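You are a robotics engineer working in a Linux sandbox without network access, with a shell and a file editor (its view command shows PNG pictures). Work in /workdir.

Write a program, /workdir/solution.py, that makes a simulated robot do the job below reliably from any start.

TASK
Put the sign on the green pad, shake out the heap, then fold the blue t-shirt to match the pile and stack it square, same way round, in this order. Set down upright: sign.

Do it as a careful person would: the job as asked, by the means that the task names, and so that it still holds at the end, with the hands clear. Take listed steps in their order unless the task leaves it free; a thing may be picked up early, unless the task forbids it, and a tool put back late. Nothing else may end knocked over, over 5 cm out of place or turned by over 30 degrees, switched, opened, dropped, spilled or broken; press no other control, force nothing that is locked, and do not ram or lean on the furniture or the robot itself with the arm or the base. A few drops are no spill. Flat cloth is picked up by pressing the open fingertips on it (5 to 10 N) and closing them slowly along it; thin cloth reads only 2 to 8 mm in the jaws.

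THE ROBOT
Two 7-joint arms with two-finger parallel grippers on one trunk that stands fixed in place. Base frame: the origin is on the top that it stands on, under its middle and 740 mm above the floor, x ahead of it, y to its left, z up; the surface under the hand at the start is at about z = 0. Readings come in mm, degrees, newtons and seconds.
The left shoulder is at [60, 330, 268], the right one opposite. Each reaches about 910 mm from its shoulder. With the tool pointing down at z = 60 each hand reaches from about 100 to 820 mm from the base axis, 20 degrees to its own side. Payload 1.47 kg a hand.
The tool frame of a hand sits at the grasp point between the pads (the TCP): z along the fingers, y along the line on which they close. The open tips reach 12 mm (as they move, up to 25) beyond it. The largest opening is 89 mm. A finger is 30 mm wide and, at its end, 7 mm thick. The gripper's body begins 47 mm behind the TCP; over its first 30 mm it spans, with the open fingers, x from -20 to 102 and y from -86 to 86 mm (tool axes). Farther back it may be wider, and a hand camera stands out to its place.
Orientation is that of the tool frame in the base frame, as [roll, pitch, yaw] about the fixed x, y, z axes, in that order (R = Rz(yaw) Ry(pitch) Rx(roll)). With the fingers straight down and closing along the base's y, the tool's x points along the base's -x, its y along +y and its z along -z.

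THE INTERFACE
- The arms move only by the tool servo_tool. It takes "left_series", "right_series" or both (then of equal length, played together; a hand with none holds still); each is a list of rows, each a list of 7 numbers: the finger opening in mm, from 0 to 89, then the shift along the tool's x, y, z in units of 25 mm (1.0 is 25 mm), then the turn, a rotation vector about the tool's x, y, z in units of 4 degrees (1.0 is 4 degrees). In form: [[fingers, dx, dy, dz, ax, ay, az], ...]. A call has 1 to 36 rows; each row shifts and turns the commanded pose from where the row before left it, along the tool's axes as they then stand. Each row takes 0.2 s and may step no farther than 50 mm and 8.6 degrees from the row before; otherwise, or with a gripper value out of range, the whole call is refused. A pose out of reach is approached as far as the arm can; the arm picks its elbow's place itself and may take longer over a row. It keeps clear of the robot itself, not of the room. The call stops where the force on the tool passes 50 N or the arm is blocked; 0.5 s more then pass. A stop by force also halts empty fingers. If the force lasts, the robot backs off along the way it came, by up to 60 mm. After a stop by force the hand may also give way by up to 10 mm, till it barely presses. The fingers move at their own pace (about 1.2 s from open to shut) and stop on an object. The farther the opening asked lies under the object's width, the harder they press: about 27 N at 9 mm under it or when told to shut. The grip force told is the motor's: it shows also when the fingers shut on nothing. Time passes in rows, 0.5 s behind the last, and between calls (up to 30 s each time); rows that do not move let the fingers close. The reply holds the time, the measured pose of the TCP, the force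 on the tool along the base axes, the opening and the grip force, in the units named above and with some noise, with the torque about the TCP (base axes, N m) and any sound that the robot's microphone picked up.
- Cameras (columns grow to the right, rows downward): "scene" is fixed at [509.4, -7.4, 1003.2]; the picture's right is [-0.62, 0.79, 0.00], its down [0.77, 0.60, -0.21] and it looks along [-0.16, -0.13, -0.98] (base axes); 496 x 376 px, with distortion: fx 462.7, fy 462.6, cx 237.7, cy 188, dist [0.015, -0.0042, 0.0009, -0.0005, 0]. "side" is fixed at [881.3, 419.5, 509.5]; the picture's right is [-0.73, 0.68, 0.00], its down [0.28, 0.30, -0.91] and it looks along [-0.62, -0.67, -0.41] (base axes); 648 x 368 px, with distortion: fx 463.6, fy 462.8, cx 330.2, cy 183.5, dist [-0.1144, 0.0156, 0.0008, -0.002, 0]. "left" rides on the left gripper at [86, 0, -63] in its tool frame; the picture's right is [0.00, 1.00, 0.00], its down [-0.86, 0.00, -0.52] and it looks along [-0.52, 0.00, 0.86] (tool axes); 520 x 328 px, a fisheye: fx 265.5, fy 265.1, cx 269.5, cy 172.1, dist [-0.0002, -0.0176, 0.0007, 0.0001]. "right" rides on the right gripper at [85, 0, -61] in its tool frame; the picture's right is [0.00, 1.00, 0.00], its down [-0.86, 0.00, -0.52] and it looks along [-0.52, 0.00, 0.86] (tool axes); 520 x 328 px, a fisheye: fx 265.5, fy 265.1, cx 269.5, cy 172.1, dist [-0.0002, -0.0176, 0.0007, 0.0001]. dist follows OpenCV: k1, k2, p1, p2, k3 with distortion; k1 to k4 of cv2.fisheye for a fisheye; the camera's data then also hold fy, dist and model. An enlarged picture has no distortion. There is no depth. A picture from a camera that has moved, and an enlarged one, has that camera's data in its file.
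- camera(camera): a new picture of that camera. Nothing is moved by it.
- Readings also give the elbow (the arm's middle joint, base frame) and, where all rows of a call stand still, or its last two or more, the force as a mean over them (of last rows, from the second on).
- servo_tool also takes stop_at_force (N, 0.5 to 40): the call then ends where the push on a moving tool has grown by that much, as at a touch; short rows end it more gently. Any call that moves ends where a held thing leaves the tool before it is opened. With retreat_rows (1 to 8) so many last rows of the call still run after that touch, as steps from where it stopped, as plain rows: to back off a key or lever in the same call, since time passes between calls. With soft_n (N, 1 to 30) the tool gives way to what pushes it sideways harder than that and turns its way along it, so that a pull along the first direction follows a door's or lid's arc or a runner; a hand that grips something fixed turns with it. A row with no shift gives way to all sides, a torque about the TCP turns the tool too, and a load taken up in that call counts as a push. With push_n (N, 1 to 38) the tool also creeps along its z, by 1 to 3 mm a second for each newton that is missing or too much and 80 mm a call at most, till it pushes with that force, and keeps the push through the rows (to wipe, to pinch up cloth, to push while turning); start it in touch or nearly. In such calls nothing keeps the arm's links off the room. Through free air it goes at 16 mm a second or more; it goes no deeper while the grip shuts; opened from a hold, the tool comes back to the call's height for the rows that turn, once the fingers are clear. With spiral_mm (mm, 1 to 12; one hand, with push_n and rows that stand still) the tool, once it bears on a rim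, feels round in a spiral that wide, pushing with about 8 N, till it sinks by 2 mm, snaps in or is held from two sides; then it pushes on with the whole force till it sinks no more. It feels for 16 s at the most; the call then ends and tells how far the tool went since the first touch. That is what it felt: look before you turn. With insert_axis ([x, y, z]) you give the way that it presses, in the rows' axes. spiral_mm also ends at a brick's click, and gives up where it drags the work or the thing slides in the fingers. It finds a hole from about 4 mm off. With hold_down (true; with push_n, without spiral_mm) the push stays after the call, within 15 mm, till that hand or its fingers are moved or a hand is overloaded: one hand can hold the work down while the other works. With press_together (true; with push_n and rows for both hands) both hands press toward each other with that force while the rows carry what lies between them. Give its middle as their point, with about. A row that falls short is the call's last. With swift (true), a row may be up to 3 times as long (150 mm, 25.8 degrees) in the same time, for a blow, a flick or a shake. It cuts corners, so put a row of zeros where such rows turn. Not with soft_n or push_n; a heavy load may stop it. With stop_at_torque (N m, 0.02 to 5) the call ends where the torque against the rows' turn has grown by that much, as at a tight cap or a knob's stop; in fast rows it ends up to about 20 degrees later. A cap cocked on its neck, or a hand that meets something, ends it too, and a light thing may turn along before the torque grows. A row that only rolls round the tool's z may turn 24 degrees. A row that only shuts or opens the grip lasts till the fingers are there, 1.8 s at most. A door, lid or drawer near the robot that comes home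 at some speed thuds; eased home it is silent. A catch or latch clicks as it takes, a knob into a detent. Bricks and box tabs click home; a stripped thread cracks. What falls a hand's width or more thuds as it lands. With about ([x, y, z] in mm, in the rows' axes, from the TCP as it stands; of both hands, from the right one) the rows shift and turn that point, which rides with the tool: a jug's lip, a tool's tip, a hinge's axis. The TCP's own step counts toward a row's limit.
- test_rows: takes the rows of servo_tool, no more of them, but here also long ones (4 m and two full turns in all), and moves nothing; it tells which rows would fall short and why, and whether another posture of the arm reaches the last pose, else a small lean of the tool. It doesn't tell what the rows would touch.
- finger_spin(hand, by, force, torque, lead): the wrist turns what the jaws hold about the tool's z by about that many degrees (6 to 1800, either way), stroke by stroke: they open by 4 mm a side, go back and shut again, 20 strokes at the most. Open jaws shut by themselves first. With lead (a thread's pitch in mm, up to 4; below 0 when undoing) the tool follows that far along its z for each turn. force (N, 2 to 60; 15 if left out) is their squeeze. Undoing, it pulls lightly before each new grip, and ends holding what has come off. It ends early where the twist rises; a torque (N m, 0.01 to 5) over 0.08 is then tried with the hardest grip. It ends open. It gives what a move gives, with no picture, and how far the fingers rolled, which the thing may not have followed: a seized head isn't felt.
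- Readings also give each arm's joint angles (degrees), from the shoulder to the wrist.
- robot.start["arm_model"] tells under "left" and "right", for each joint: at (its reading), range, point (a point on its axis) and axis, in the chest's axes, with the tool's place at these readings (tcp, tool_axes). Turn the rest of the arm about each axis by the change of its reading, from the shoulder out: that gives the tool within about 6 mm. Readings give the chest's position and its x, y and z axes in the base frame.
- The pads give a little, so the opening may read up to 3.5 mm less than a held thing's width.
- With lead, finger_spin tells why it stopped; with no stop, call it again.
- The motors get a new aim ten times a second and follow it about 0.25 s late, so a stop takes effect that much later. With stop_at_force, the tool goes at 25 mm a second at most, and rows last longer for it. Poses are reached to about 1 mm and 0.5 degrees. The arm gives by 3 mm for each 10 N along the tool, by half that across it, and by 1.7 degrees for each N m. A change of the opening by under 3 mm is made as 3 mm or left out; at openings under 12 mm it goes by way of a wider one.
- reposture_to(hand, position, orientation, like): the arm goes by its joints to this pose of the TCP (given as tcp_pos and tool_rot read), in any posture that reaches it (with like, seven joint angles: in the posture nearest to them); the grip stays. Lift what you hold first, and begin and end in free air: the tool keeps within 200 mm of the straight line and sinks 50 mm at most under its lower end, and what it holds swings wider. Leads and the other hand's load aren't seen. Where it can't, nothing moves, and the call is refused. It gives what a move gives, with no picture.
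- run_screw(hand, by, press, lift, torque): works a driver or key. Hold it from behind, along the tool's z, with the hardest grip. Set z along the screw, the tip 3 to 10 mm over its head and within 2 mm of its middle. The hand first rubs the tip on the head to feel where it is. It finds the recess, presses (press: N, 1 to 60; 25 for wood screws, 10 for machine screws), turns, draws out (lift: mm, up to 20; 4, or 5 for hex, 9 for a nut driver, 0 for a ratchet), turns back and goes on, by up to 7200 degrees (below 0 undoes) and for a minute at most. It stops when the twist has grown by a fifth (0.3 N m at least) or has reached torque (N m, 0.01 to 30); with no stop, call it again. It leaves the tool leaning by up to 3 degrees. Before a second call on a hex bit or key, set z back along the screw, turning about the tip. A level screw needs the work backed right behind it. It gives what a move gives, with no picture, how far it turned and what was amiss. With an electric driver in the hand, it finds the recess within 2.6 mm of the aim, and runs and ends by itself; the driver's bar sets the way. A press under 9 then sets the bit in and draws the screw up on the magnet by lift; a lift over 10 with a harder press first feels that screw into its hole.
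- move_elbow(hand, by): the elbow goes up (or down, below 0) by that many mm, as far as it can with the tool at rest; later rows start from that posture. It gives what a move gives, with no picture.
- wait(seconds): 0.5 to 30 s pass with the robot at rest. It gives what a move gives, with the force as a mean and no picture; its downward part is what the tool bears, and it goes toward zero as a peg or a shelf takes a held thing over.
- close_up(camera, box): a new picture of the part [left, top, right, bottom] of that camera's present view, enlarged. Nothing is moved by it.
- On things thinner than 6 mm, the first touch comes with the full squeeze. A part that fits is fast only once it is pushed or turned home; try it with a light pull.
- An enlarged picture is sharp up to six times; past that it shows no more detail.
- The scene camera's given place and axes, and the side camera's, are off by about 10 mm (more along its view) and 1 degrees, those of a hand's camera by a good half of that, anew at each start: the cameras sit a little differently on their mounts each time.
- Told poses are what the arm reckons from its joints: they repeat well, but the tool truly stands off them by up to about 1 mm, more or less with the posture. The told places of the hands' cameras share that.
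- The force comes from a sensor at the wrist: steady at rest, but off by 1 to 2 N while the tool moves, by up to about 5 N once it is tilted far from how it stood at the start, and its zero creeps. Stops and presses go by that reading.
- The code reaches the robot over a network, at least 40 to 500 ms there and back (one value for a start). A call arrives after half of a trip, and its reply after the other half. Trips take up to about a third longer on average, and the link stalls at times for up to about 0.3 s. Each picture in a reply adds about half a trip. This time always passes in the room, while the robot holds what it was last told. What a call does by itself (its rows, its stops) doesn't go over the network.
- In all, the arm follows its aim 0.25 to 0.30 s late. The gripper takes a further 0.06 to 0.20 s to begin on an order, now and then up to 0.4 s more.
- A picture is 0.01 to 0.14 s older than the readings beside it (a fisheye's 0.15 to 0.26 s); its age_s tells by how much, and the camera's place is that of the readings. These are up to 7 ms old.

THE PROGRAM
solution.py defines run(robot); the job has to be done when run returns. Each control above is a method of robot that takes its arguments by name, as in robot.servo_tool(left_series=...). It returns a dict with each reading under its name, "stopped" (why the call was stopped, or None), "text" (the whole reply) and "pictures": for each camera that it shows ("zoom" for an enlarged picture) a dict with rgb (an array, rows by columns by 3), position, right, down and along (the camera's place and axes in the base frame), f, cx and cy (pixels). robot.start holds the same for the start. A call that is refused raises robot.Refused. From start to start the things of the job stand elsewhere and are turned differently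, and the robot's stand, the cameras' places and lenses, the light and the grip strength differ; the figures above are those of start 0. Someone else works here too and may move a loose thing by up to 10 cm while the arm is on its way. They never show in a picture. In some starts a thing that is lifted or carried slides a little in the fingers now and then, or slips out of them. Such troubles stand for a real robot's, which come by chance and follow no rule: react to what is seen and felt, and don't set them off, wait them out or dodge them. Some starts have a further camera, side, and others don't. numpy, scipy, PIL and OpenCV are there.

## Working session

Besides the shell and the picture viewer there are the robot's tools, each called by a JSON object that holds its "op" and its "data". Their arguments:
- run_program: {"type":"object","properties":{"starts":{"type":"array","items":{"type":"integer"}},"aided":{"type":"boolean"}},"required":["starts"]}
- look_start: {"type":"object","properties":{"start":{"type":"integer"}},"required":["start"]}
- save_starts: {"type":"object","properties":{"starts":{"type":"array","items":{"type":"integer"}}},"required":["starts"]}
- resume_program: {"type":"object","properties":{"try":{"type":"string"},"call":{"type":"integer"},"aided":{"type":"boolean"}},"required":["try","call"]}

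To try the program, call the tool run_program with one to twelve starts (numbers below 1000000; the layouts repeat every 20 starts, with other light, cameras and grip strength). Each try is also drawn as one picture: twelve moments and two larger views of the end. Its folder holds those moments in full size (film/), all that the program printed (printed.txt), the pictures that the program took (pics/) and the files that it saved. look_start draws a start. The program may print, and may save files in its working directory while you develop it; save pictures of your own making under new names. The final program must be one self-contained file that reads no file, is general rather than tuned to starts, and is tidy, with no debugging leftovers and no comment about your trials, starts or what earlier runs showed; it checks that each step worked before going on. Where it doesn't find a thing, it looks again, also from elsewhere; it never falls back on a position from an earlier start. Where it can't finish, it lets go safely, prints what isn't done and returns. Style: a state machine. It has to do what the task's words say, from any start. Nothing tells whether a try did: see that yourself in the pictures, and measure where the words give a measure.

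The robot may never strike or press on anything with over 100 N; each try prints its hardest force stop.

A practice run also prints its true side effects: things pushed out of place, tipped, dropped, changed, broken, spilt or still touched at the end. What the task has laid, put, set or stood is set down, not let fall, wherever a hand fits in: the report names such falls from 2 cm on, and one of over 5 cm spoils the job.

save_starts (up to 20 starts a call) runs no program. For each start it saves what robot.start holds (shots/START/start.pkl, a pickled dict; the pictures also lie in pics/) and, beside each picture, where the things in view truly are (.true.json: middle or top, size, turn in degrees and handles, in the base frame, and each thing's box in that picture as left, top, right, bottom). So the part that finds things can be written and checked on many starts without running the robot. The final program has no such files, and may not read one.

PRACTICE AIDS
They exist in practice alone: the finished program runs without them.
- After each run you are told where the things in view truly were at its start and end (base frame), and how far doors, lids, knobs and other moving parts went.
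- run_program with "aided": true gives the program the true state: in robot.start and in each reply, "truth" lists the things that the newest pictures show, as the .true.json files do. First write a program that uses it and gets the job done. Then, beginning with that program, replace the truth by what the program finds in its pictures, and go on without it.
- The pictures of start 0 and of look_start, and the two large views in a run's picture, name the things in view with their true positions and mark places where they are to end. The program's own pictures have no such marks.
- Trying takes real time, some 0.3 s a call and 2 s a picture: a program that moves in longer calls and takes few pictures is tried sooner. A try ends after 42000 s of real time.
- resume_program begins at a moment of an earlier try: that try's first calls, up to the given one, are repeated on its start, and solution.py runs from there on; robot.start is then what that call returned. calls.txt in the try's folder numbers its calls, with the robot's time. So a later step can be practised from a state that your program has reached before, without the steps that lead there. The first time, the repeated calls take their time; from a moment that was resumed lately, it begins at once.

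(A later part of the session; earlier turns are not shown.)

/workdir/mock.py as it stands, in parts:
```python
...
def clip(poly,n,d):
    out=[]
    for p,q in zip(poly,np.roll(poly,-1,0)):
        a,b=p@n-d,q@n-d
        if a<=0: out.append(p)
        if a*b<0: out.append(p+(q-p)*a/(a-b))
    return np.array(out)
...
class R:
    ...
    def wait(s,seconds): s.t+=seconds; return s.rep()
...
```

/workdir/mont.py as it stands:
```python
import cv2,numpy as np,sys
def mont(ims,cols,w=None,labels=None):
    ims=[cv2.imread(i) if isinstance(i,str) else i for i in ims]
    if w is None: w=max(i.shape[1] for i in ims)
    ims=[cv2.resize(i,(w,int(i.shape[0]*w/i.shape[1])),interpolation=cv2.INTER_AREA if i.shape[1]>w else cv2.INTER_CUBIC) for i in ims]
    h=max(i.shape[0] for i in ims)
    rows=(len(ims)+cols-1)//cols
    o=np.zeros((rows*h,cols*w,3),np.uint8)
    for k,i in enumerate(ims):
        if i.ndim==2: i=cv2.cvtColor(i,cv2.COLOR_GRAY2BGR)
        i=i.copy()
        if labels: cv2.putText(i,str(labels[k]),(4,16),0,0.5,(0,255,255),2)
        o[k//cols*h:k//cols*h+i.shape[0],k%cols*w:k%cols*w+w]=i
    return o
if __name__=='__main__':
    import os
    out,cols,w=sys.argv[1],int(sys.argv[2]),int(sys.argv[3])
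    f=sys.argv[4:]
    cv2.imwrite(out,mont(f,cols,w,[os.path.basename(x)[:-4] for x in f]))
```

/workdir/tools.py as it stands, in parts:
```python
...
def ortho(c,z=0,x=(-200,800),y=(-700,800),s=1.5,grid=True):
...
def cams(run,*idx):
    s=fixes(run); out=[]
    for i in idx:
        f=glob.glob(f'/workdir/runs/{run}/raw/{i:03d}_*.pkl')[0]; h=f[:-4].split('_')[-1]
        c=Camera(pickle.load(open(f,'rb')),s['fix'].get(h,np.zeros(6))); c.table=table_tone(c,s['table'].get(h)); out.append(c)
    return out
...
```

View /workdir/v/a.jpg

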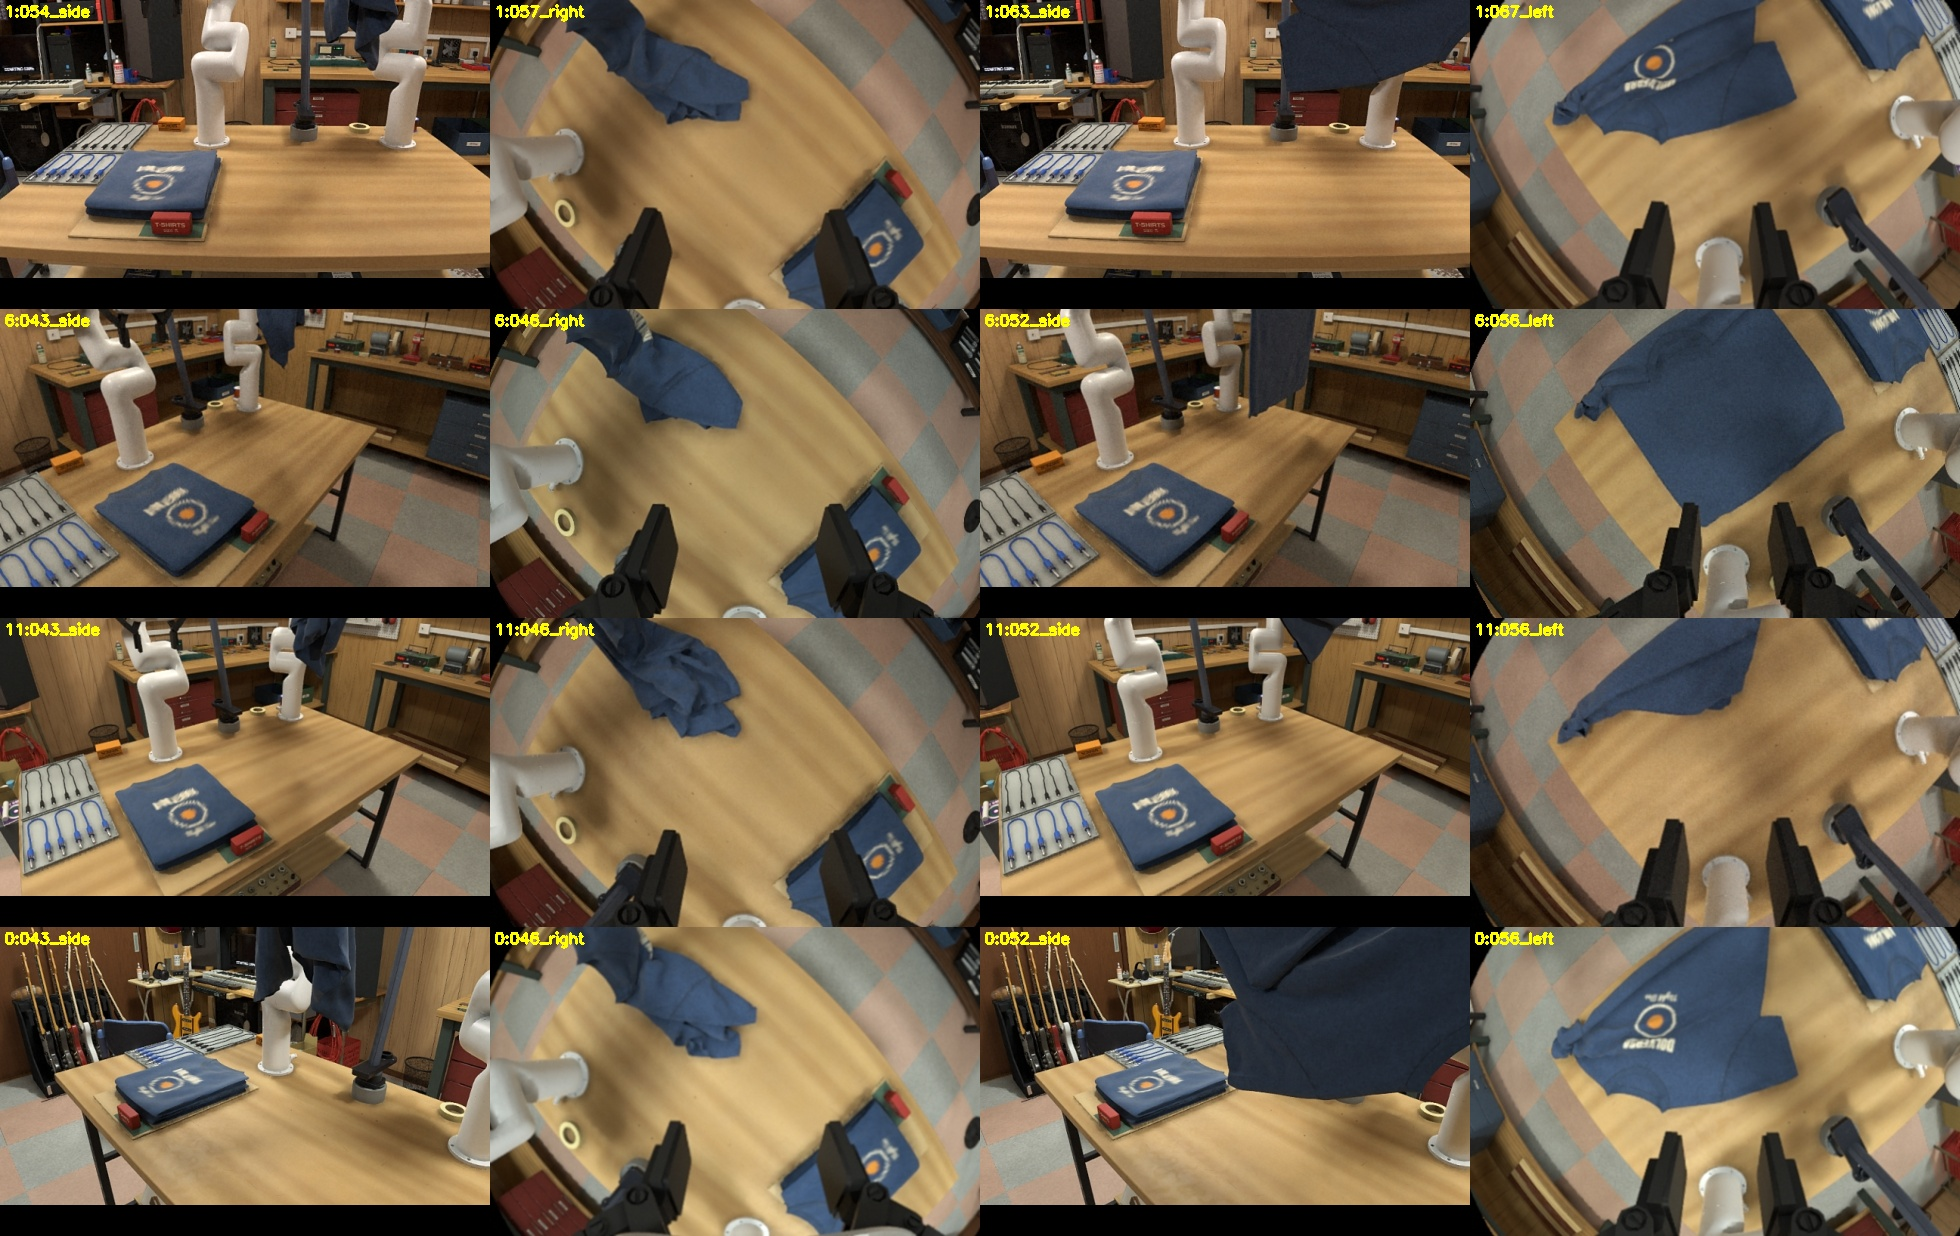

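```bash
cd /workdir && python3 -c "
from tools import *
ims=[];lab=[]
for s in (0,2,15):
    for i in (66,75,83,96):
        cs=cams(f'012_start{s}',i,i+1)
        a=ortho(cs[0],6,(130,720),(-300,540),1.7,False); b=ortho(cs[1],6,(130,720),(-300,540),1.7,False)
        k=int((540-100)/1.7); a[:,k:]=b[:,k:]
        ims.append(a); lab.append(f'{s}:{i}')
cv2.imwrite('v/a.jpg',mont(ims,4,495,lab))
ims=[];lab=[]
for s in (0,2,15):
    for i in (80,89,91,100):
        f=glob.glob(f'runs/012_start{s}/raw/{i:03d}_*.pkl')
        if not f: ims.append(np.zeros((280,490,3),np.uint8)); lab.append(''); continue
        ims.append(np.ascontiguousarray(pickle.load(open(f[0],'rb'))['rgb'][...,::-1])); lab.append(f'{s}:{os.path.basename(f[0])[:-4]}')
cv2.imwrite('v/b.jpg',mont(ims,4,490,lab))
"; ls runs/012_start0 runs/012_start0/film; tail -5 runs/012_start15/log.txt | cut -c1-220;  tail -4 runs/012_start2/log.txt | cut -c1-220
```

```text
runs/012_start0:
calls.txt
film
film.png
log.txt
pics
printed.txt
raw
rec.pkl
seen
solution.py
states

runs/012_start0/film:
00_0s.png
01_12s.png
02_30s.png
03_42s.png
04_58s.png
05_81s.png
06_97s.png
07_122s.png
08_139s.png
09_158s.png
10_187s.png
11_212s.png
 #98 pinch real 7598 t=209.0  | l [239, 168, 14, 1, 0, 0] F[0.1, 0.2, 0.0] w43.5 | r [441, 166, 14, 11, 0, 0] F[-0.8, -0.2, 0.4] w44.0
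 #99 pinch real 7773 t=212.6  | l [242, 166, 8, 1, 0, 0] F[1.5, -0.8, 7.1] w4.1 | r [443, 167, 9, 11, 0, 0] F[0.0, -0.7, 7.9] w4.9
   #100 truth [[427, 167, 19], [274, 181, 10], [414, 108, 5], [398, 131, 12]] neck [355, 228, 5] top 42.0 open 0.27
 #101 carry real 7930 t=216.4  | l [241, -45, 415, 1, -1, 0] F[0.3, -0.1, -0.6] w3.5 | r [446, -42, 415, 11, 0, 0] F[-0.2, -0.3, -1.6] w4.9
TIMEOUT
packet [347.  61.] [365. 268.] 92.4 5
 #98 pinch real 7471 t=197.2  | l [240, 176, 15, 2, 0, 0] F[0.3, 0.6, 1.3] w56.4 | r [442, 181, 13, 12, 0, 0] F[0.1, 0.0, 1.0] w55.9
 #99 pinch real 7803 t=204.5  | l [241, 175, 7, 2, 0, 0] F[-0.1, 1.3, 7.4] w3.6 | r [443, 183, 9, 13, 0, 0] F[-0.1, -0.3, 7.9] w0.0
TIMEOUT
```

View /workdir/v/a.jpg

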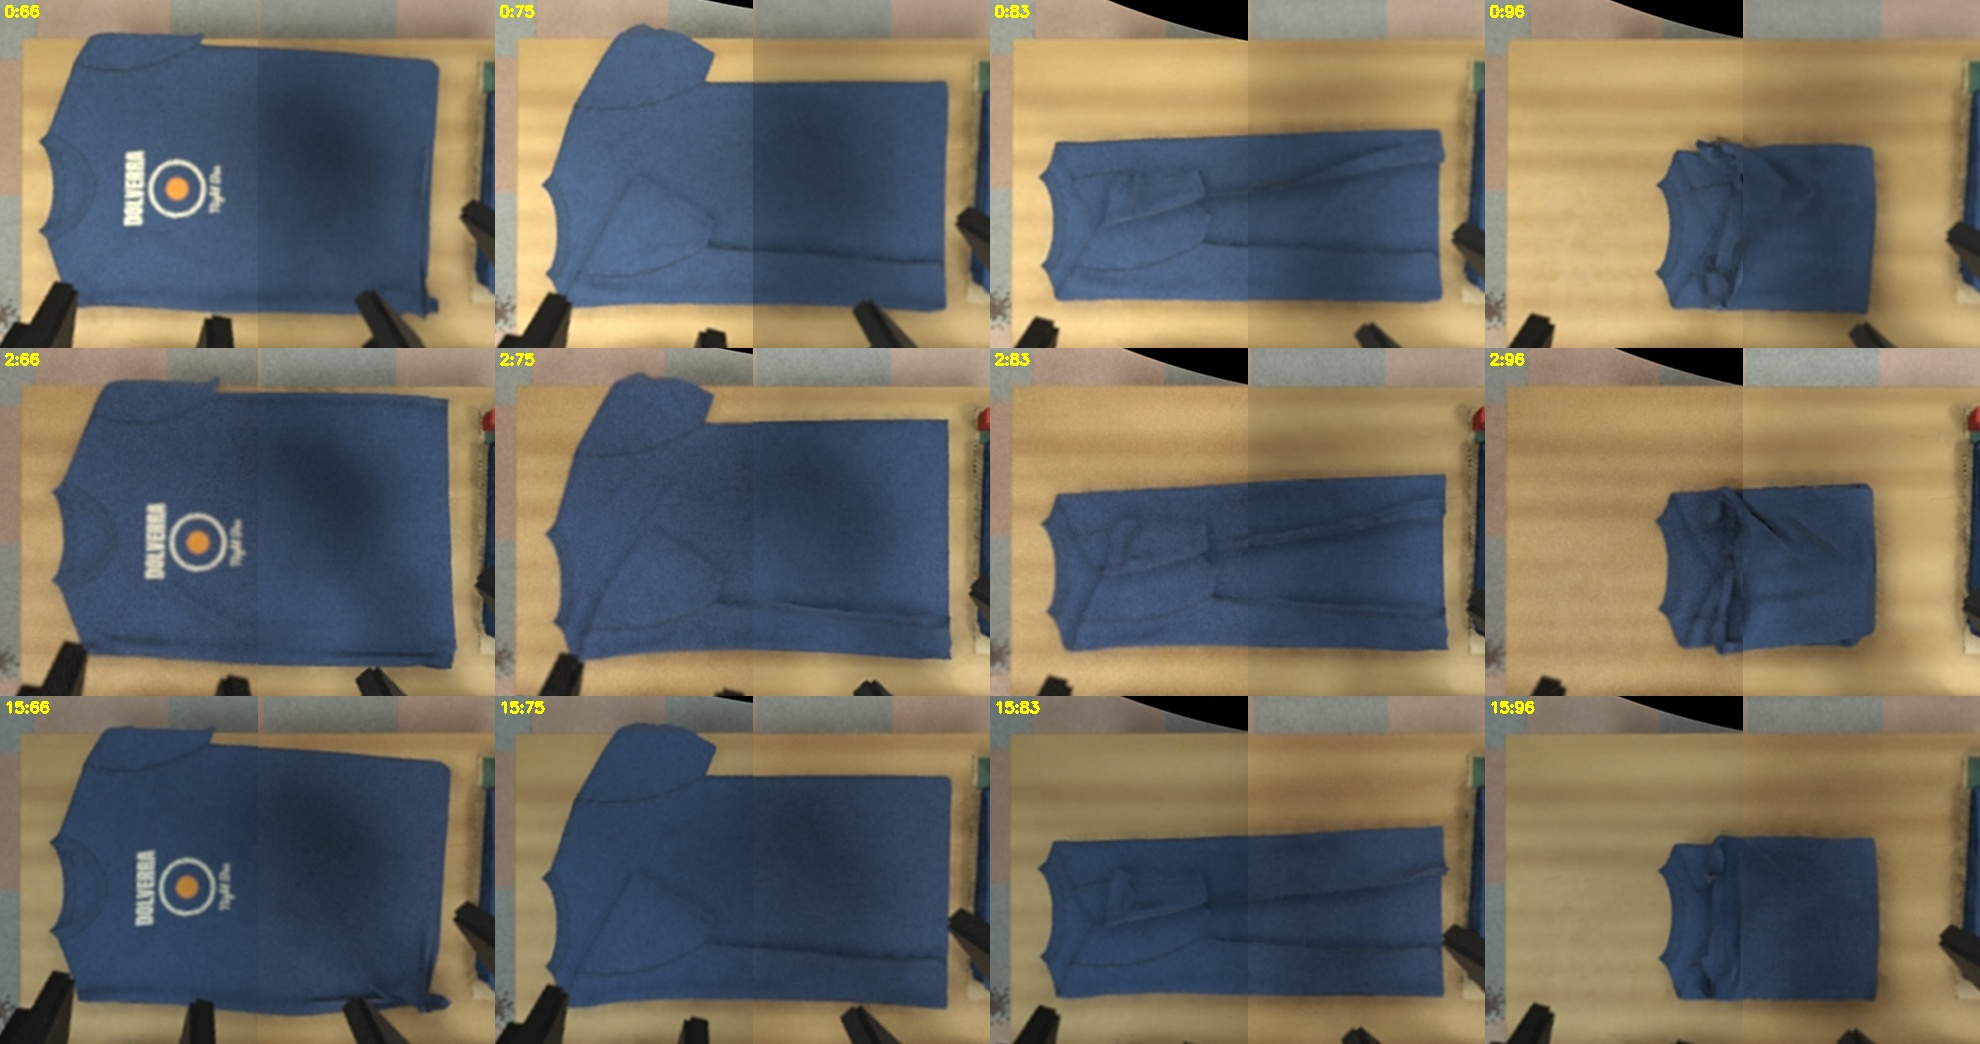

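View /workdir/v/b.jpg

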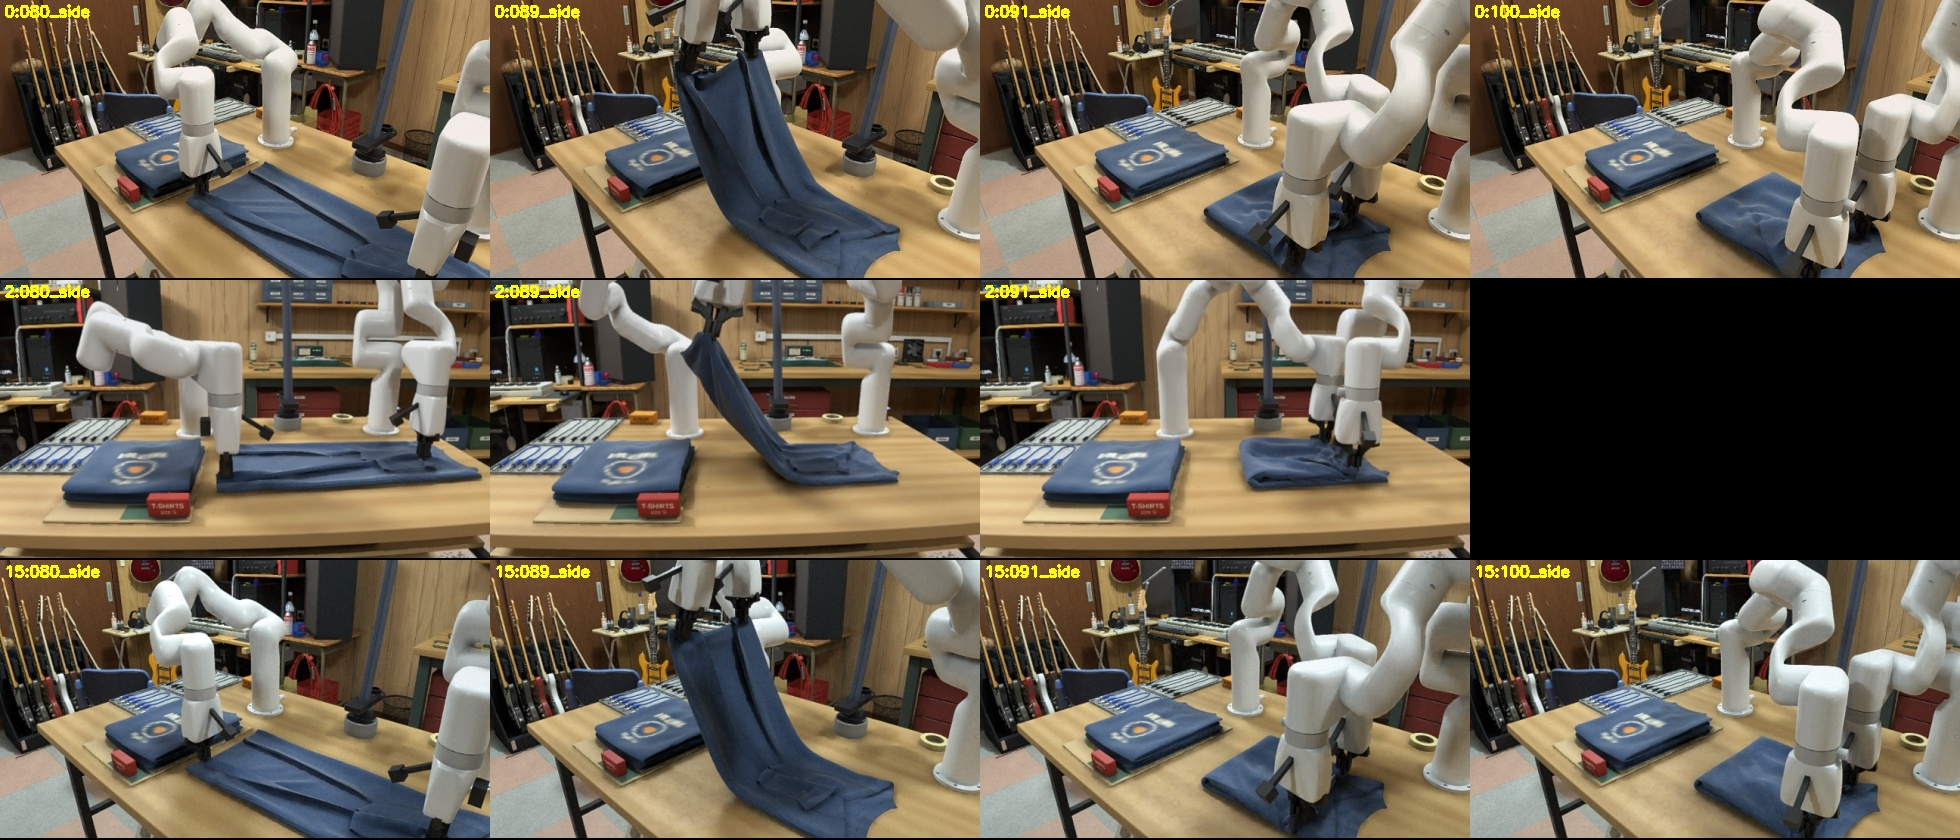

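```bash
cd /workdir && python3 -c "
import cv2
a=[cv2.imread(f'runs/012_start{s}/film.png') for s in (0,15)]
print([x.shape for x in a])
h=a[0].shape[0]
import numpy as np
cv2.imwrite('v/a.jpg',np.vstack([x[int(x.shape[0]*0.55):] for x in a]))
"
```

```text
[(1000, 1280, 3), (1000, 1280, 3)]
```

View /workdir/v/a.jpg

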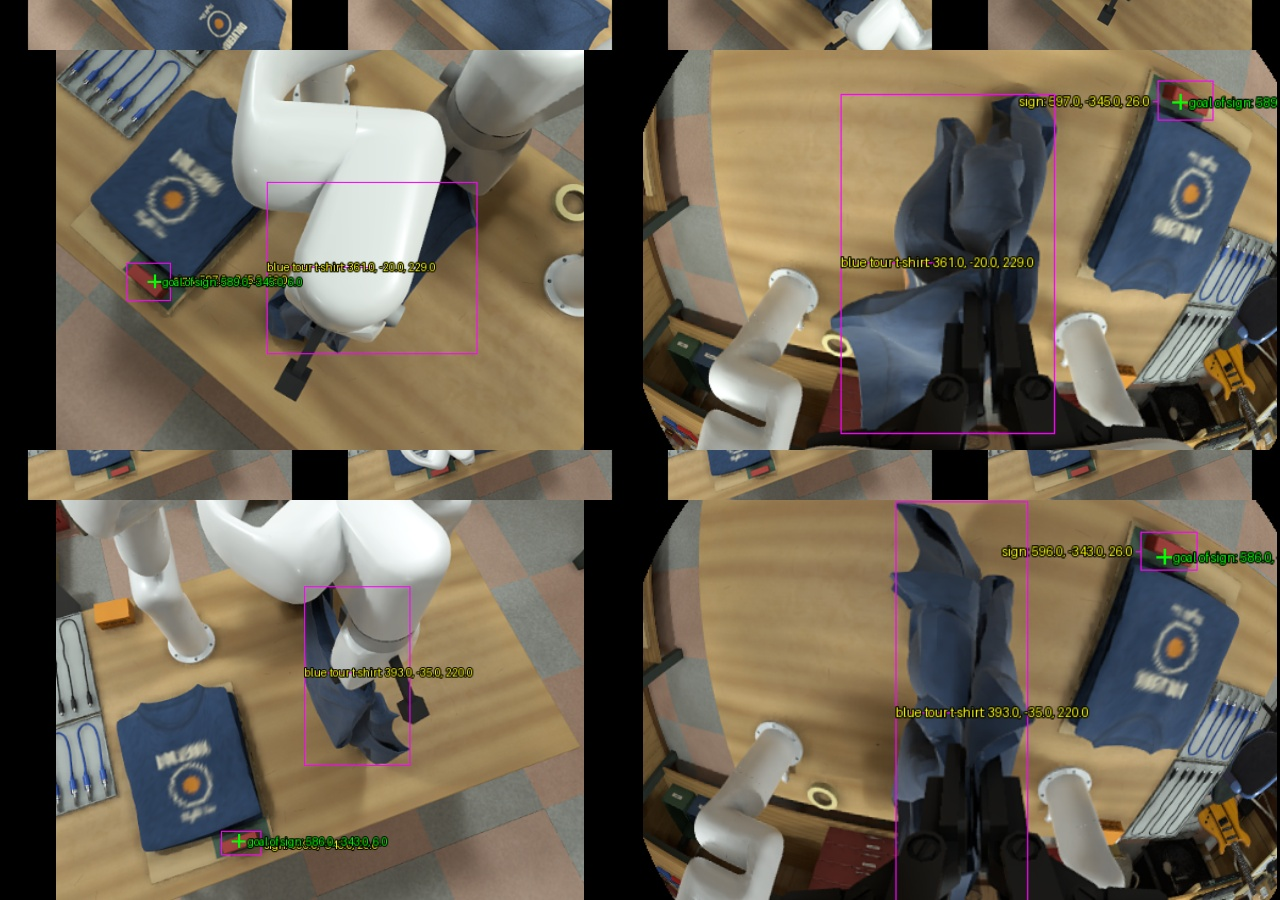

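```bash
cd /workdir && python3 -c "
import pickle
L=pickle.load(open('runs/012_start0/rec.pkl','rb'))
for i in (41,48,58,69,78,99):
    print(i,L[i][1].keys(), L[i][2]['time']-L[i-1][2]['time']); print(L[i][2]['text'][:900]); print()
print([t for t in L[97][2]['truth'] if t['name'].startswith('blue') or 'folded' in t['name']])
print([t for t in L[94][2]['truth'] if 'folded' in t['name']])
" | cut -c1-900
```

```text
41 dict_keys(['left_series', 'push_n']) 7.100000000000001
time: 58.2
left_tcp_pos: [446.5, 121.2, 30.8]
left_tool_rot: [179.8, -0.3, -128.0]
left_force: [-0.9, -0.1, 5.9]
left_mean force: [-0.7, 0.36, 6.04]
left_moment: [-0.03, 0.08, -0.02]
left_gripper_width: 6.5
left_grasp_force: 12.1
left_joint angles: [33.6, 15.2, -5.1, 135.1, 3.3, 30.0, -102.1]
left_elbow: [168.9, 263.0, 537.0]
right_tcp_pos: [297.7, -418.5, 444.9]
right_tool_rot: [180.0, -0.2, -20.2]
right_force: [0.0, 0.4, 0.1]
right_mean force: [-0.14, 0.32, 0.17]
right_moment: [-0.05, 0.0, 0.0]
right_gripper_width: 70.4
right_grasp_force: 0.1
right_joint angles: [-4.3, -38.2, -8.6, 113.2, -5.5, 104.4, 7.7]
right_elbow: [-80.0, -327.1, 530.0]
left joints allow a turn about the tool's z of: [80.0, -320.0]
chest position: [0.1, -0.1, 268.0]
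chest axes: [[1.0, 0.0, 0.0001], [0.0, 1.0, 0.0], [-0.0001, 0.0, 1.0]]

48 dict_keys(['right_series', 'push_n']) 7.299999999999997
time: 80.6
left_tcp_pos: [417.5, 448.3, 393.8]
left_tool_rot: [-179.9, 0.2, -80.1]
left_force: [0.0, 0.0, -0.5]
left_mean force: [-0.09, -0.05, -0.45]
left_moment: [-0.01, -0.03, -0.04]
left_gripper_width: 4.1
left_grasp_force: 26.7
left_joint angles: [16.3, -21.1, -26.7, 108.1, -9.6, 90.9, -89.1]
left_elbow: [6.9, 370.0, 557.8]
right_tcp_pos: [401.1, 49.0, 29.3]
right_tool_rot: [-179.9, -0.4, -1.7]
right_force: [0.2, -0.4, 5.8]
right_mean force: [-0.05, 0.23, 5.84]
right_moment: [0.0, -0.05, -0.02]
right_gripper_width: 2.7
right_grasp_force: 11.8
right_joint angles: [23.6, 27.7, 25.0, 119.1, -19.6, 36.7, 63.5]
right_elbow: [213.9, -238.0, 505.1]
right joints allow a turn about the tool's z of: [160.0, -270.0]
chest position: [0.1, -0.1, 268.0]
chest axes: [[1.0, 0.0, 0.0001], [0.0, 1.0, 0.0], [-0.0001, 0.0, 1.0]]

58 dict_keys(['left_series', 'push_n']) 2.8999999999999915
time: 107.6
left_tcp_pos: [269.1, 180.6, 27.6]
left_tool_rot: [-179.4, -0.1, -47.0]
left_force: [0.2, 0.0, 5.8]
left_mean force: [-0.49, -0.04, 6.1]
left_moment: [0.02, -0.07, 0.0]
left_gripper_width: 5.6
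left_grasp_force: 17.7
left_joint angles: [29.5, -13.4, 7.7, 172.0, 3.4, 21.1, -13.2]
left_elbow: [41.9, 332.0, 564.8]
right_tcp_pos: [617.0, -238.3, 46.0]
right_tool_rot: [179.9, 0.4, -2.0]
right_force: [-0.3, 0.1, 0.4]
right_mean force: [-0.39, 0.12, 0.32]
right_moment: [0.01, -0.03, 0.0]
right_gripper_width: 2.7
right_grasp_force: 10.6
right_joint angles: [3.9, 32.0, 6.0, 104.9, -4.7, 43.8, 14.4]
right_elbow: [259.0, -310.9, 489.0]
left joints allow a turn about the tool's z of: [210.0, -210.0]
chest position: [0.1, -0.1, 268.0]
chest axes: [[1.0, 0.0, 0.0001], [0.0, 1.0, 0.0], [-0.0001, 0.0, 1.0]]

69 dict_keys(['left_series', 'right_series', 'push_n']) 7.099999999999994
time: 139.1
left_tcp_pos: [549.4, 414.1, 27.8]
left_tool_rot: [-179.9, -0.3, -92.4]
left_force: [-1.4, -0.2, 5.9]
left_mean force: [-1.14, -0.2, 5.74]
left_moment: [0.06, -0.03, -0.01]
left_gripper_width: 3.6
left_grasp_force: 9.4
left_joint angles: [7.4, 24.7, -17.2, 122.3, 13.1, 34.6, -111.5]
left_elbow: [227.9, 324.1, 513.0]
right_tcp_pos: [534.3, -184.0, 27.4]
right_tool_rot: [179.7, 0.0, 87.7]
right_force: [-1.8, 0.5, 7.2]
right_mean force: [-1.24, 0.47, 5.77]
right_moment: [-0.01, -0.01, -0.02]
right_gripper_width: 4.4
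right_grasp_force: 9.5
right_joint angles: [129.3, -72.7, -98.7, 116.6, -78.2, 74.7, -24.7]
right_elbow: [278.9, -515.0, 348.2]
left joints allow a turn about the tool's z of: [110.0, -320.0]
right joints allow a turn about the tool's z of: [230.0, -150.0]
chest position: [0.1, -0.1, 268.0]
chest axes: [[1.0, 0.0, 0.0002], [0.0, 1.0, 0.0], [-0.0002, 0.0, 1.0]]

78 dict_keys(['left_series', 'right_series', 'push_n']) 3.5
time: 161.4
left_tcp_pos: [634.5, 326.2, 27.8]
left_tool_rot: [-179.9, 0.3, -88.6]
left_force: [-1.1, 0.2, 5.0]
left_mean force: [-0.66, -0.18, 6.06]
left_moment: [0.03, -0.01, -0.03]
left_gripper_width: 3.2
left_grasp_force: 26.5
left_joint angles: [7.9, 35.5, -8.4, 102.9, 6.9, 42.1, -92.6]
left_elbow: [271.1, 307.9, 476.9]
right_tcp_pos: [559.1, -203.2, 27.0]
right_tool_rot: [-179.9, 0.2, 91.1]
right_force: [-0.8, 0.5, 6.1]
right_mean force: [-1.21, 0.31, 5.94]
right_moment: [-0.01, -0.03, -0.02]
right_gripper_width: 4.4
right_grasp_force: 27.2
right_joint angles: [132.1, -63.1, -106.3, 112.5, -69.4, 66.4, -34.9]
right_elbow: [276.9, -495.1, 388.1]
left joints allow a turn about the tool's z of: [120.0, -300.0]
right joints allow a turn about the tool's z of: [240.0, -140.0]
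chest position: [0.1, -0.1, 268.0]
chest axes: [[1.0, 0.0, 0.0002], [0.0, 1.0, 0.0], [-0.0002, 0.0, 1.0]]

99 dict_keys(['left_series', 'right_series', 'push_n']) 11.099999999999994
time: 207.9
left_tcp_pos: [236.9, 194.4, 29.1]
left_tool_rot: [-179.9, -0.2, -0.8]
left_force: [0.0, -2.0, 7.9]
left_mean force: [-0.7, -1.16, 7.0]
left_moment: [-0.08, 0.0, 0.02]
left_gripper_width: 3.6
left_grasp_force: 26.9
left_joint angles: [14.9, -24.1, 33.9, 177.4, 30.6, 26.1, 17.6]
left_elbow: [-24.9, 322.0, 553.0]
right_tcp_pos: [437.9, 193.9, 31.0]
right_tool_rot: [179.8, -0.4, 9.3]
right_force: [0.8, -0.8, 7.6]
right_mean force: [-0.3, -0.99, 6.95]
right_moment: [-0.06, -0.09, 0.02]
right_gripper_width: 4.4
right_grasp_force: 8.5
right_joint angles: [77.0, 53.0, -32.5, 79.1, 30.5, 56.6, 28.8]
right_elbow: [145.9, -82.0, 408.9]
left joints allow a turn about the tool's z of: [250.0, 0.0]
right joints allow a turn about the tool's z of: [160.0, -240.0]
chest position: [0.1, -0.1, 268.0]
chest axes: [[1.0, 0.0, 0.0002], [0.0, 1.0, 0.0001], [-0.0002, -0.0001, 1.0]]

[{'name': 'blue tour t-shirt', 'centre': [338.0, 44.0, 12.0], 'corners': [[191.0, -106.0, 11.0], [467.0, -115.0, 8.0], [467.0, 218.0, 5.0], [203.0, 224.0, 15.0]], 'top_z': 54.0, 'own_corners': [[486.0, 181.0, 6.0], [271.0, 173.0, 32.0], [402.0, 103.0, 5.0], [384.0, 126.0, 21.0]], 'lies_open': 0.29, 'neck': [333.0, 229.0, 4.0]}]
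[{'name': 'folded tour t-shirt', 'centre': [376.0, -416.0, 35.0], 'size': [286.0, 372.0, 20.0], 'yaw': 89.0, 'tilt': 0, 'foot_top_z': [26.0, 45.0]}, {'name': 'folded tour t-shirt', 'centre': [371.0, -406.0, 15.0], 'size': [286.0, 372.0, 20.0], 'yaw': 87.0, 'tilt': 0, 'foot_top_z': [2.0, 28.0]}]
```

```bash
cd /workdir && python3 -c "
import pickle,glob
for run in sorted(glob.glob('runs/01[02]_start*')):
    L=pickle.load(open(run+'/rec.pkl','rb'))
    o=[]
    for i,(n,kw,r,t) in enumerate(L):
        if 'push_n' in kw:
            hs=[h for h in ('left','right') if h+'_series' in kw]
            o.append('%.1fs/%d:'%(r['time']-L[i-1][2]['time'],t-L[i-1][3])+','.join('%.1f'%r[h+'_gripper_width'] for h in hs))
    print(run[5:],' '.join(o))
"; for s in 0 1 6 2 11 15; do echo "## $s"; awk '/== study 1/{p=1} /== study 2/{p=0} p' runs/010_start$s/log.txt | grep -E 'truth|span|^end|^tip' | tail -n +3 | cut -c1-150; head -1 runs/010_start$s/log.txt; done
```

```text
010_start0 3.5s/143:6.5 7.7s/316:4.8 7.4s/213:4.4 7.7s/348:3.6,2.7 7.4s/318:3.2,3.2 7.7s/443:3.2,4.4
010_start1 3.1s/127:6.0 7.9s/323:4.8 7.9s/269:4.8 7.9s/332:3.6,3.6 4.1s/152:3.6,3.6 8.5s/410:3.6,3.6
010_start10 7.5s/290:6.6 7.7s/313:3.8 7.5s/282:5.2 7.8s/321:4.5,4.5 8.4s/394:4.9,3.1 7.5s/517:2.8,5.6
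010_start2 3.1s/124:6.5 7.8s/344:6.5 7.5s/275:4.4 3.7s/164:4.4,2.7 3.5s/170:3.6,4.1 3.6s/153:5.3,5.6
010_start3 3.0s/116:6.0 3.1s/128:4.4 7.1s/282:4.7 7.2s/275:3.6,3.9 7.1s/286:3.6,2.9 3.3s/167:4.7,5.7
010_start5 7.5s/277:5.9 7.3s/281:4.0 3.7s/134:4.0 3.9s/160:3.6,4.3 7.3s/318:4.0,3.6 7.5s/388:6.5,7.2
012_start0 7.1s/869:6.5 7.3s/510:2.7 2.9s/183:5.6 7.1s/275:3.6,4.4 3.5s/118:3.2,4.4 3.3s/141:4.4,6.5 11.1s/488:3.6,4.4
012_start1 3.3s/413:6.0 7.2s/632:4.1 3.9s/223:3.6 3.1s/126:4.8 7.5s/434:4.8 6.9s/284:6.9
012_start11 3.4s/401:6.4 7.0s/645:4.4 3.4s/215:5.2 3.3s/132:4.0 7.4s/358:6.0 3.8s/152:4.0
012_start15 3.1s/386:6.5 7.3s/606:4.1 7.7s/444:4.3 3.4s/101:3.5,3.5 3.6s/138:3.5,3.5 7.4s/426:7.3,5.9 3.6s/175:4.1,4.9
012_start2 3.4s/423:4.1 7.1s/627:4.1 7.1s/492:4.8 7.1s/301:3.2,3.6 3.1s/106:3.6,3.6 6.9s/456:6.5,6.0 7.3s/331:3.6,0.0
012_start6 2.4s/310:6.1 7.0s/717:4.4 3.8s/251:4.8 6.9s/695:4.0 3.3s/117:3.6
## 0
tip [445. 122.] -124 twist -124 -80
   #43 truth [[317, 69, 302], [407, -2, 533], [429, 70, 1022], [412, -13, 401]] neck [338, 43, 751] top 1036.0 open 0.06
   #46 truth [[369, 16, 6], [409, 220, 47], [418, 467, 364], [447, 87, 1]] neck [326, 375, 116] top 394.0 open 0.2
end [357.  41.] 95
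span 742
   #52 truth [[463, -260, 681], [480, 57, 414], [449, 495, 678], [482, 11, 228]] neck [481, 349, 401] top 701.0 open 0.13
   #56 truth [[631, -241, 19], [443, 62, 1], [630, 489, 5], [238, 25, 1]] neck [420, 357, 2] top 44.0 open 0.53
span 607
   #62 truth [[478, -231, 713], [480, -257, 310], [506, 245, 113], [481, 283, 528]] neck [486, 407, 453] top 729.0 open 0.1
{'closing': (1, 1, 0.7, 0.35, 0), 'tilt': 7, 'lift': 215, 'extra': 15, 'end': 15, 'full': False, 'inset': 38, 'twists': (-10, 0), 'lag': 8, 'ahead': 120, 'jaw': 40}
## 1
tip [444. 126.] -117 twist -117 -80
   #43 truth [[326, 89, 302], [437, 23, 532], [425, 65, 1022], [415, -9, 399]] neck [337, 55, 751] top 1038.0 open 0.06
   #46 truth [[379, 16, 2], [461, 246, 27], [419, 462, 363], [435, 77, 3]] neck [332, 382, 110] top 391.0 open 0.21
end [369.  42.] 97
span 741
   #52 truth [[461, -254, 685], [491, 52, 413], [450, 490, 676], [480, 9, 227]] neck [476, 350, 397] top 702.0 open 0.14
   #56 truth [[630, -239, 22], [457, 60, 1], [634, 486, 13], [235, 22, 1]] neck [412, 358, 2] top 43.0 open 0.54
span 595
   #62 truth [[479, -231, 720], [486, -257, 315], [506, 251, 114], [474, 269, 521]] neck [487, 403, 461] top 733.0 open 0.1
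{'closing': (1, 1, 0.7, 0.35, 0), 'tilt': 7, 'lift': 240, 'extra': 30, 'end': 15, 'full': True, 'inset': 42, 'twists': (-160, 20), 'lag': 0, 'ahead': 60, 'jaw': 40}
## 6
## 2
tip [313. -66.] 61 twist 61 -80
   #43 truth [[336, 29, 304], [431, 5, 534], [429, 61, 1020], [442, -23, 397]] neck [352, 26, 744] top 1034.0 open 0.07
   #46 truth [[377, 28, 15], [451, 248, 42], [424, 456, 363], [492, 120, 1]] neck [342, 373, 103] top 397.0 open 0.18
end [387.  49.] 88
span 727
   #52 truth [[439, -251, 675], [491, 44, 434], [458, 476, 676], [475, -12, 241]] neck [484, 333, 400] top 704.0 open 0.13
   #56 truth [[609, -237, 28], [461, 44, 1], [652, 471, 3], [250, -2, 1]] neck [419, 337, 2] top 48.0 open 0.53
span 570
   #62 truth [[464, -203, 711], [488, -260, 340], [501, 231, 117], [476, 259, 533]] neck [482, 391, 459] top 735.0 open 0.11
{'closing': (1, 1, 0.7, 0.35, 0), 'tilt': 7, 'lift': 240, 'extra': 15, 'end': 5, 'full': False, 'inset': 42, 'twists': (-160, 20), 'lag': 0, 'ahead': 120, 'jaw': 50}
## 11
## 15awk: fatal: cannot open file `runs/010_start6/log.txt' for reading: No such file or directory
head: cannot open 'runs/010_start6/log.txt' for reading: No such file or directory
awk: fatal: cannot open file `runs/010_start11/log.txt' for reading: No such file or directory
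head: cannot open 'runs/010_start11/log.txt' for reading: No such file or directory
awk: fatal: cannot open file `runs/010_start15/log.txt' for reading: No such file or directory
head: cannot open 'runs/010_start15/log.txt' for reading: No such file or directory
```

```bash
cd /workdir
cat > solution.py <<'E'
import time, os
def run(robot):
    open("/workdir/wall.txt", "a").write(f"{os.getcwd()} begin {time.time():.0f} t={robot.start['time']}\n")
    robot.wait(seconds=8)
    open("/workdir/wall.txt", "a").write(f"{os.getcwd()} end {time.time():.0f}\n")
E
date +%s > wall.txt; head -5 runs/012_start0/calls.txt; sed -n 95,104p runs/012_start0/calls.txt
```

```text
1 2.7 s servo_tool
2 2.8 s camera
3 3.1 s camera
4 5.8 s servo_tool
5 5.9 s camera
95 192.2 s servo_tool
96 192.3 s camera
97 192.5 s camera
98 196.8 s servo_tool
99 207.9 s servo_tool
100 208.1 s camera
101 212.4 s servo_tool
```

{"op": "resume_program", "data": {"try": "012_start0", "call": 1}}

```text
start 0: the program ran to its end; ended at 11 s after 1 calls; force stops 0; side effects: none; picture: runs/013_start0/film.png
truly, at the start (base frame, mm): sign middle [574.0, -145.0, 20.0], turned 106.0 degrees; green pad top [589.0, -345.0, 6.0], turned 88.0 degrees; blue tour t-shirt middle [386.0, 15.0, 41.0], its own corners (two of the hem, then the upper outer ends) [[481.0, 28.0, 9.0], [378.0, -7.0, 1.0], [472.0, 122.0, 8.0], [461.0, -49.0, 1.0]], the middle of its top edge [280.0, 50.0, 4.0], 12% lying open; folded tour t-shirt middle [376.0, -416.0, 35.0], turned 89.0 degrees; folded tour t-shirt middle [371.0, -406.0, 15.0], turned 87.0 degrees; shirt board middle [411.0, -411.0, 3.0], turned 88.0 degrees
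truly, at the end (base frame, mm): sign middle [574.0, -145.0, 20.0], turned 106.0 degrees; green pad top [589.0, -345.0, 6.0], turned 88.0 degrees; blue tour t-shirt middle [386.0, 15.0, 41.0], its own corners (two of the hem, then the upper outer ends) [[481.0, 28.0, 9.0], [378.0, -7.0, 1.0], [472.0, 122.0, 8.0], [461.0, -49.0, 1.0]], the middle of its top edge [280.0, 50.0, 4.0], 12% lying open
```

{"op": "resume_program", "data": {"try": "012_start15", "call": 1}}

```text
start 15: the program ran to its end; ended at 12 s after 1 calls; force stops 0; side effects: none; picture: runs/014_start15/film.png
truly, at the start (base frame, mm): sign middle [565.0, -173.0, 20.0], turned 82.0 degrees; green pad top [586.0, -343.0, 6.0], turned 88.0 degrees; blue tour t-shirt middle [374.0, 45.0, 41.0], its own corners (two of the hem, then the upper outer ends) [[279.0, 32.0, 9.0], [382.0, 67.0, 1.0], [288.0, -62.0, 8.0], [299.0, 109.0, 1.0]], the middle of its top edge [480.0, 11.0, 4.0], 12% lying open; folded tour t-shirt middle [374.0, -415.0, 35.0], turned 90.0 degrees; folded tour t-shirt middle [368.0, -406.0, 15.0], turned 87.0 degrees; shirt board middle [409.0, -410.0, 3.0], turned 88.0 degrees; patch plug middle [352.0, -616.0, 11.0], turned 90.0 degrees; patch plug middle [352.0, -656.0, 11.0], turned 90.0 degrees
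truly, at the end (base frame, mm): sign middle [565.0, -173.0, 20.0], turned 82.0 degrees; green pad top [586.0, -343.0, 6.0], turned 88.0 degrees; blue tour t-shirt middle [374.0, 45.0, 41.0], its own corners (two of the hem, then the upper outer ends) [[279.0, 32.0, 9.0], [382.0, 67.0, 1.0], [288.0, -62.0, 8.0], [299.0, 109.0, 1.0]], the middle of its top edge [480.0, 11.0, 4.0], 12% lying open
```

```bash
cd /workdir && cat wall.txt
```

```text
/workdir/runs/013_start0 begin 1798614335 t=2.7
/workdir/runs/013_start0 end 1798614361
/workdir/runs/014_start15 begin 1798614445 t=2.8
/workdir/runs/014_start15 end 1798614471
1798614489
```

```bash
cd /workdir && python3 -c "
from tools import *
ims=[];lab=[]
for run,s,i in (('012',11,46),('012',11,68),('012',11,90),('012',6,46),('012',6,68),('012',1,57),('012',1,79),('012',1,101),('012',0,46),('012',2,46),('012',15,46),('010',0,46),('010',1,46),('010',2,46),('010',3,46),('010',5,46),('010',10,46)):
    try: c,=cams(f'{run}_start{s}',i)
    except Exception as e: print(run,s,i,e); continue
    im=ortho(c,6,(250,600),(-130,250),1.0,False)
    im=np.clip(im.astype(float)*1.5,0,255).astype(np.uint8)
    L=pickle.load(open(f'runs/{run}_start{s}/rec.pkl','rb'))
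    t=[t for t in L[i][2]['truth'] if t['name'].startswith('blue')][0]
    for k,p in enumerate(t['own_corners']): cv2.putText(im,str(k),(int(250-p[1])-4,int(600-p[0])+5),0,0.5,(0,0,255),2)
    p=L[i+1][2]['right_tcp_pos']; cv2.circle(im,(int(250-p[1]),int(600-p[0])),25,(0,255,0),1)
    ims.append(im); lab.append(f'{run}/{s}:{i}')
cv2.imwrite('v/a.jpg',mont(ims,6,330,lab))
ims=[];lab=[]
for i in (59,60,81,82):
    c,=cams('012_start11',i); ims.append(np.clip(ortho(c,6,(250,720),(-330,520),1.0,False)*1.5,0,255).astype(np.uint8)); lab.append(i)
cv2.imwrite('v/b.jpg',mont(ims,2,850,lab))
"
```

```text
(no output)
```

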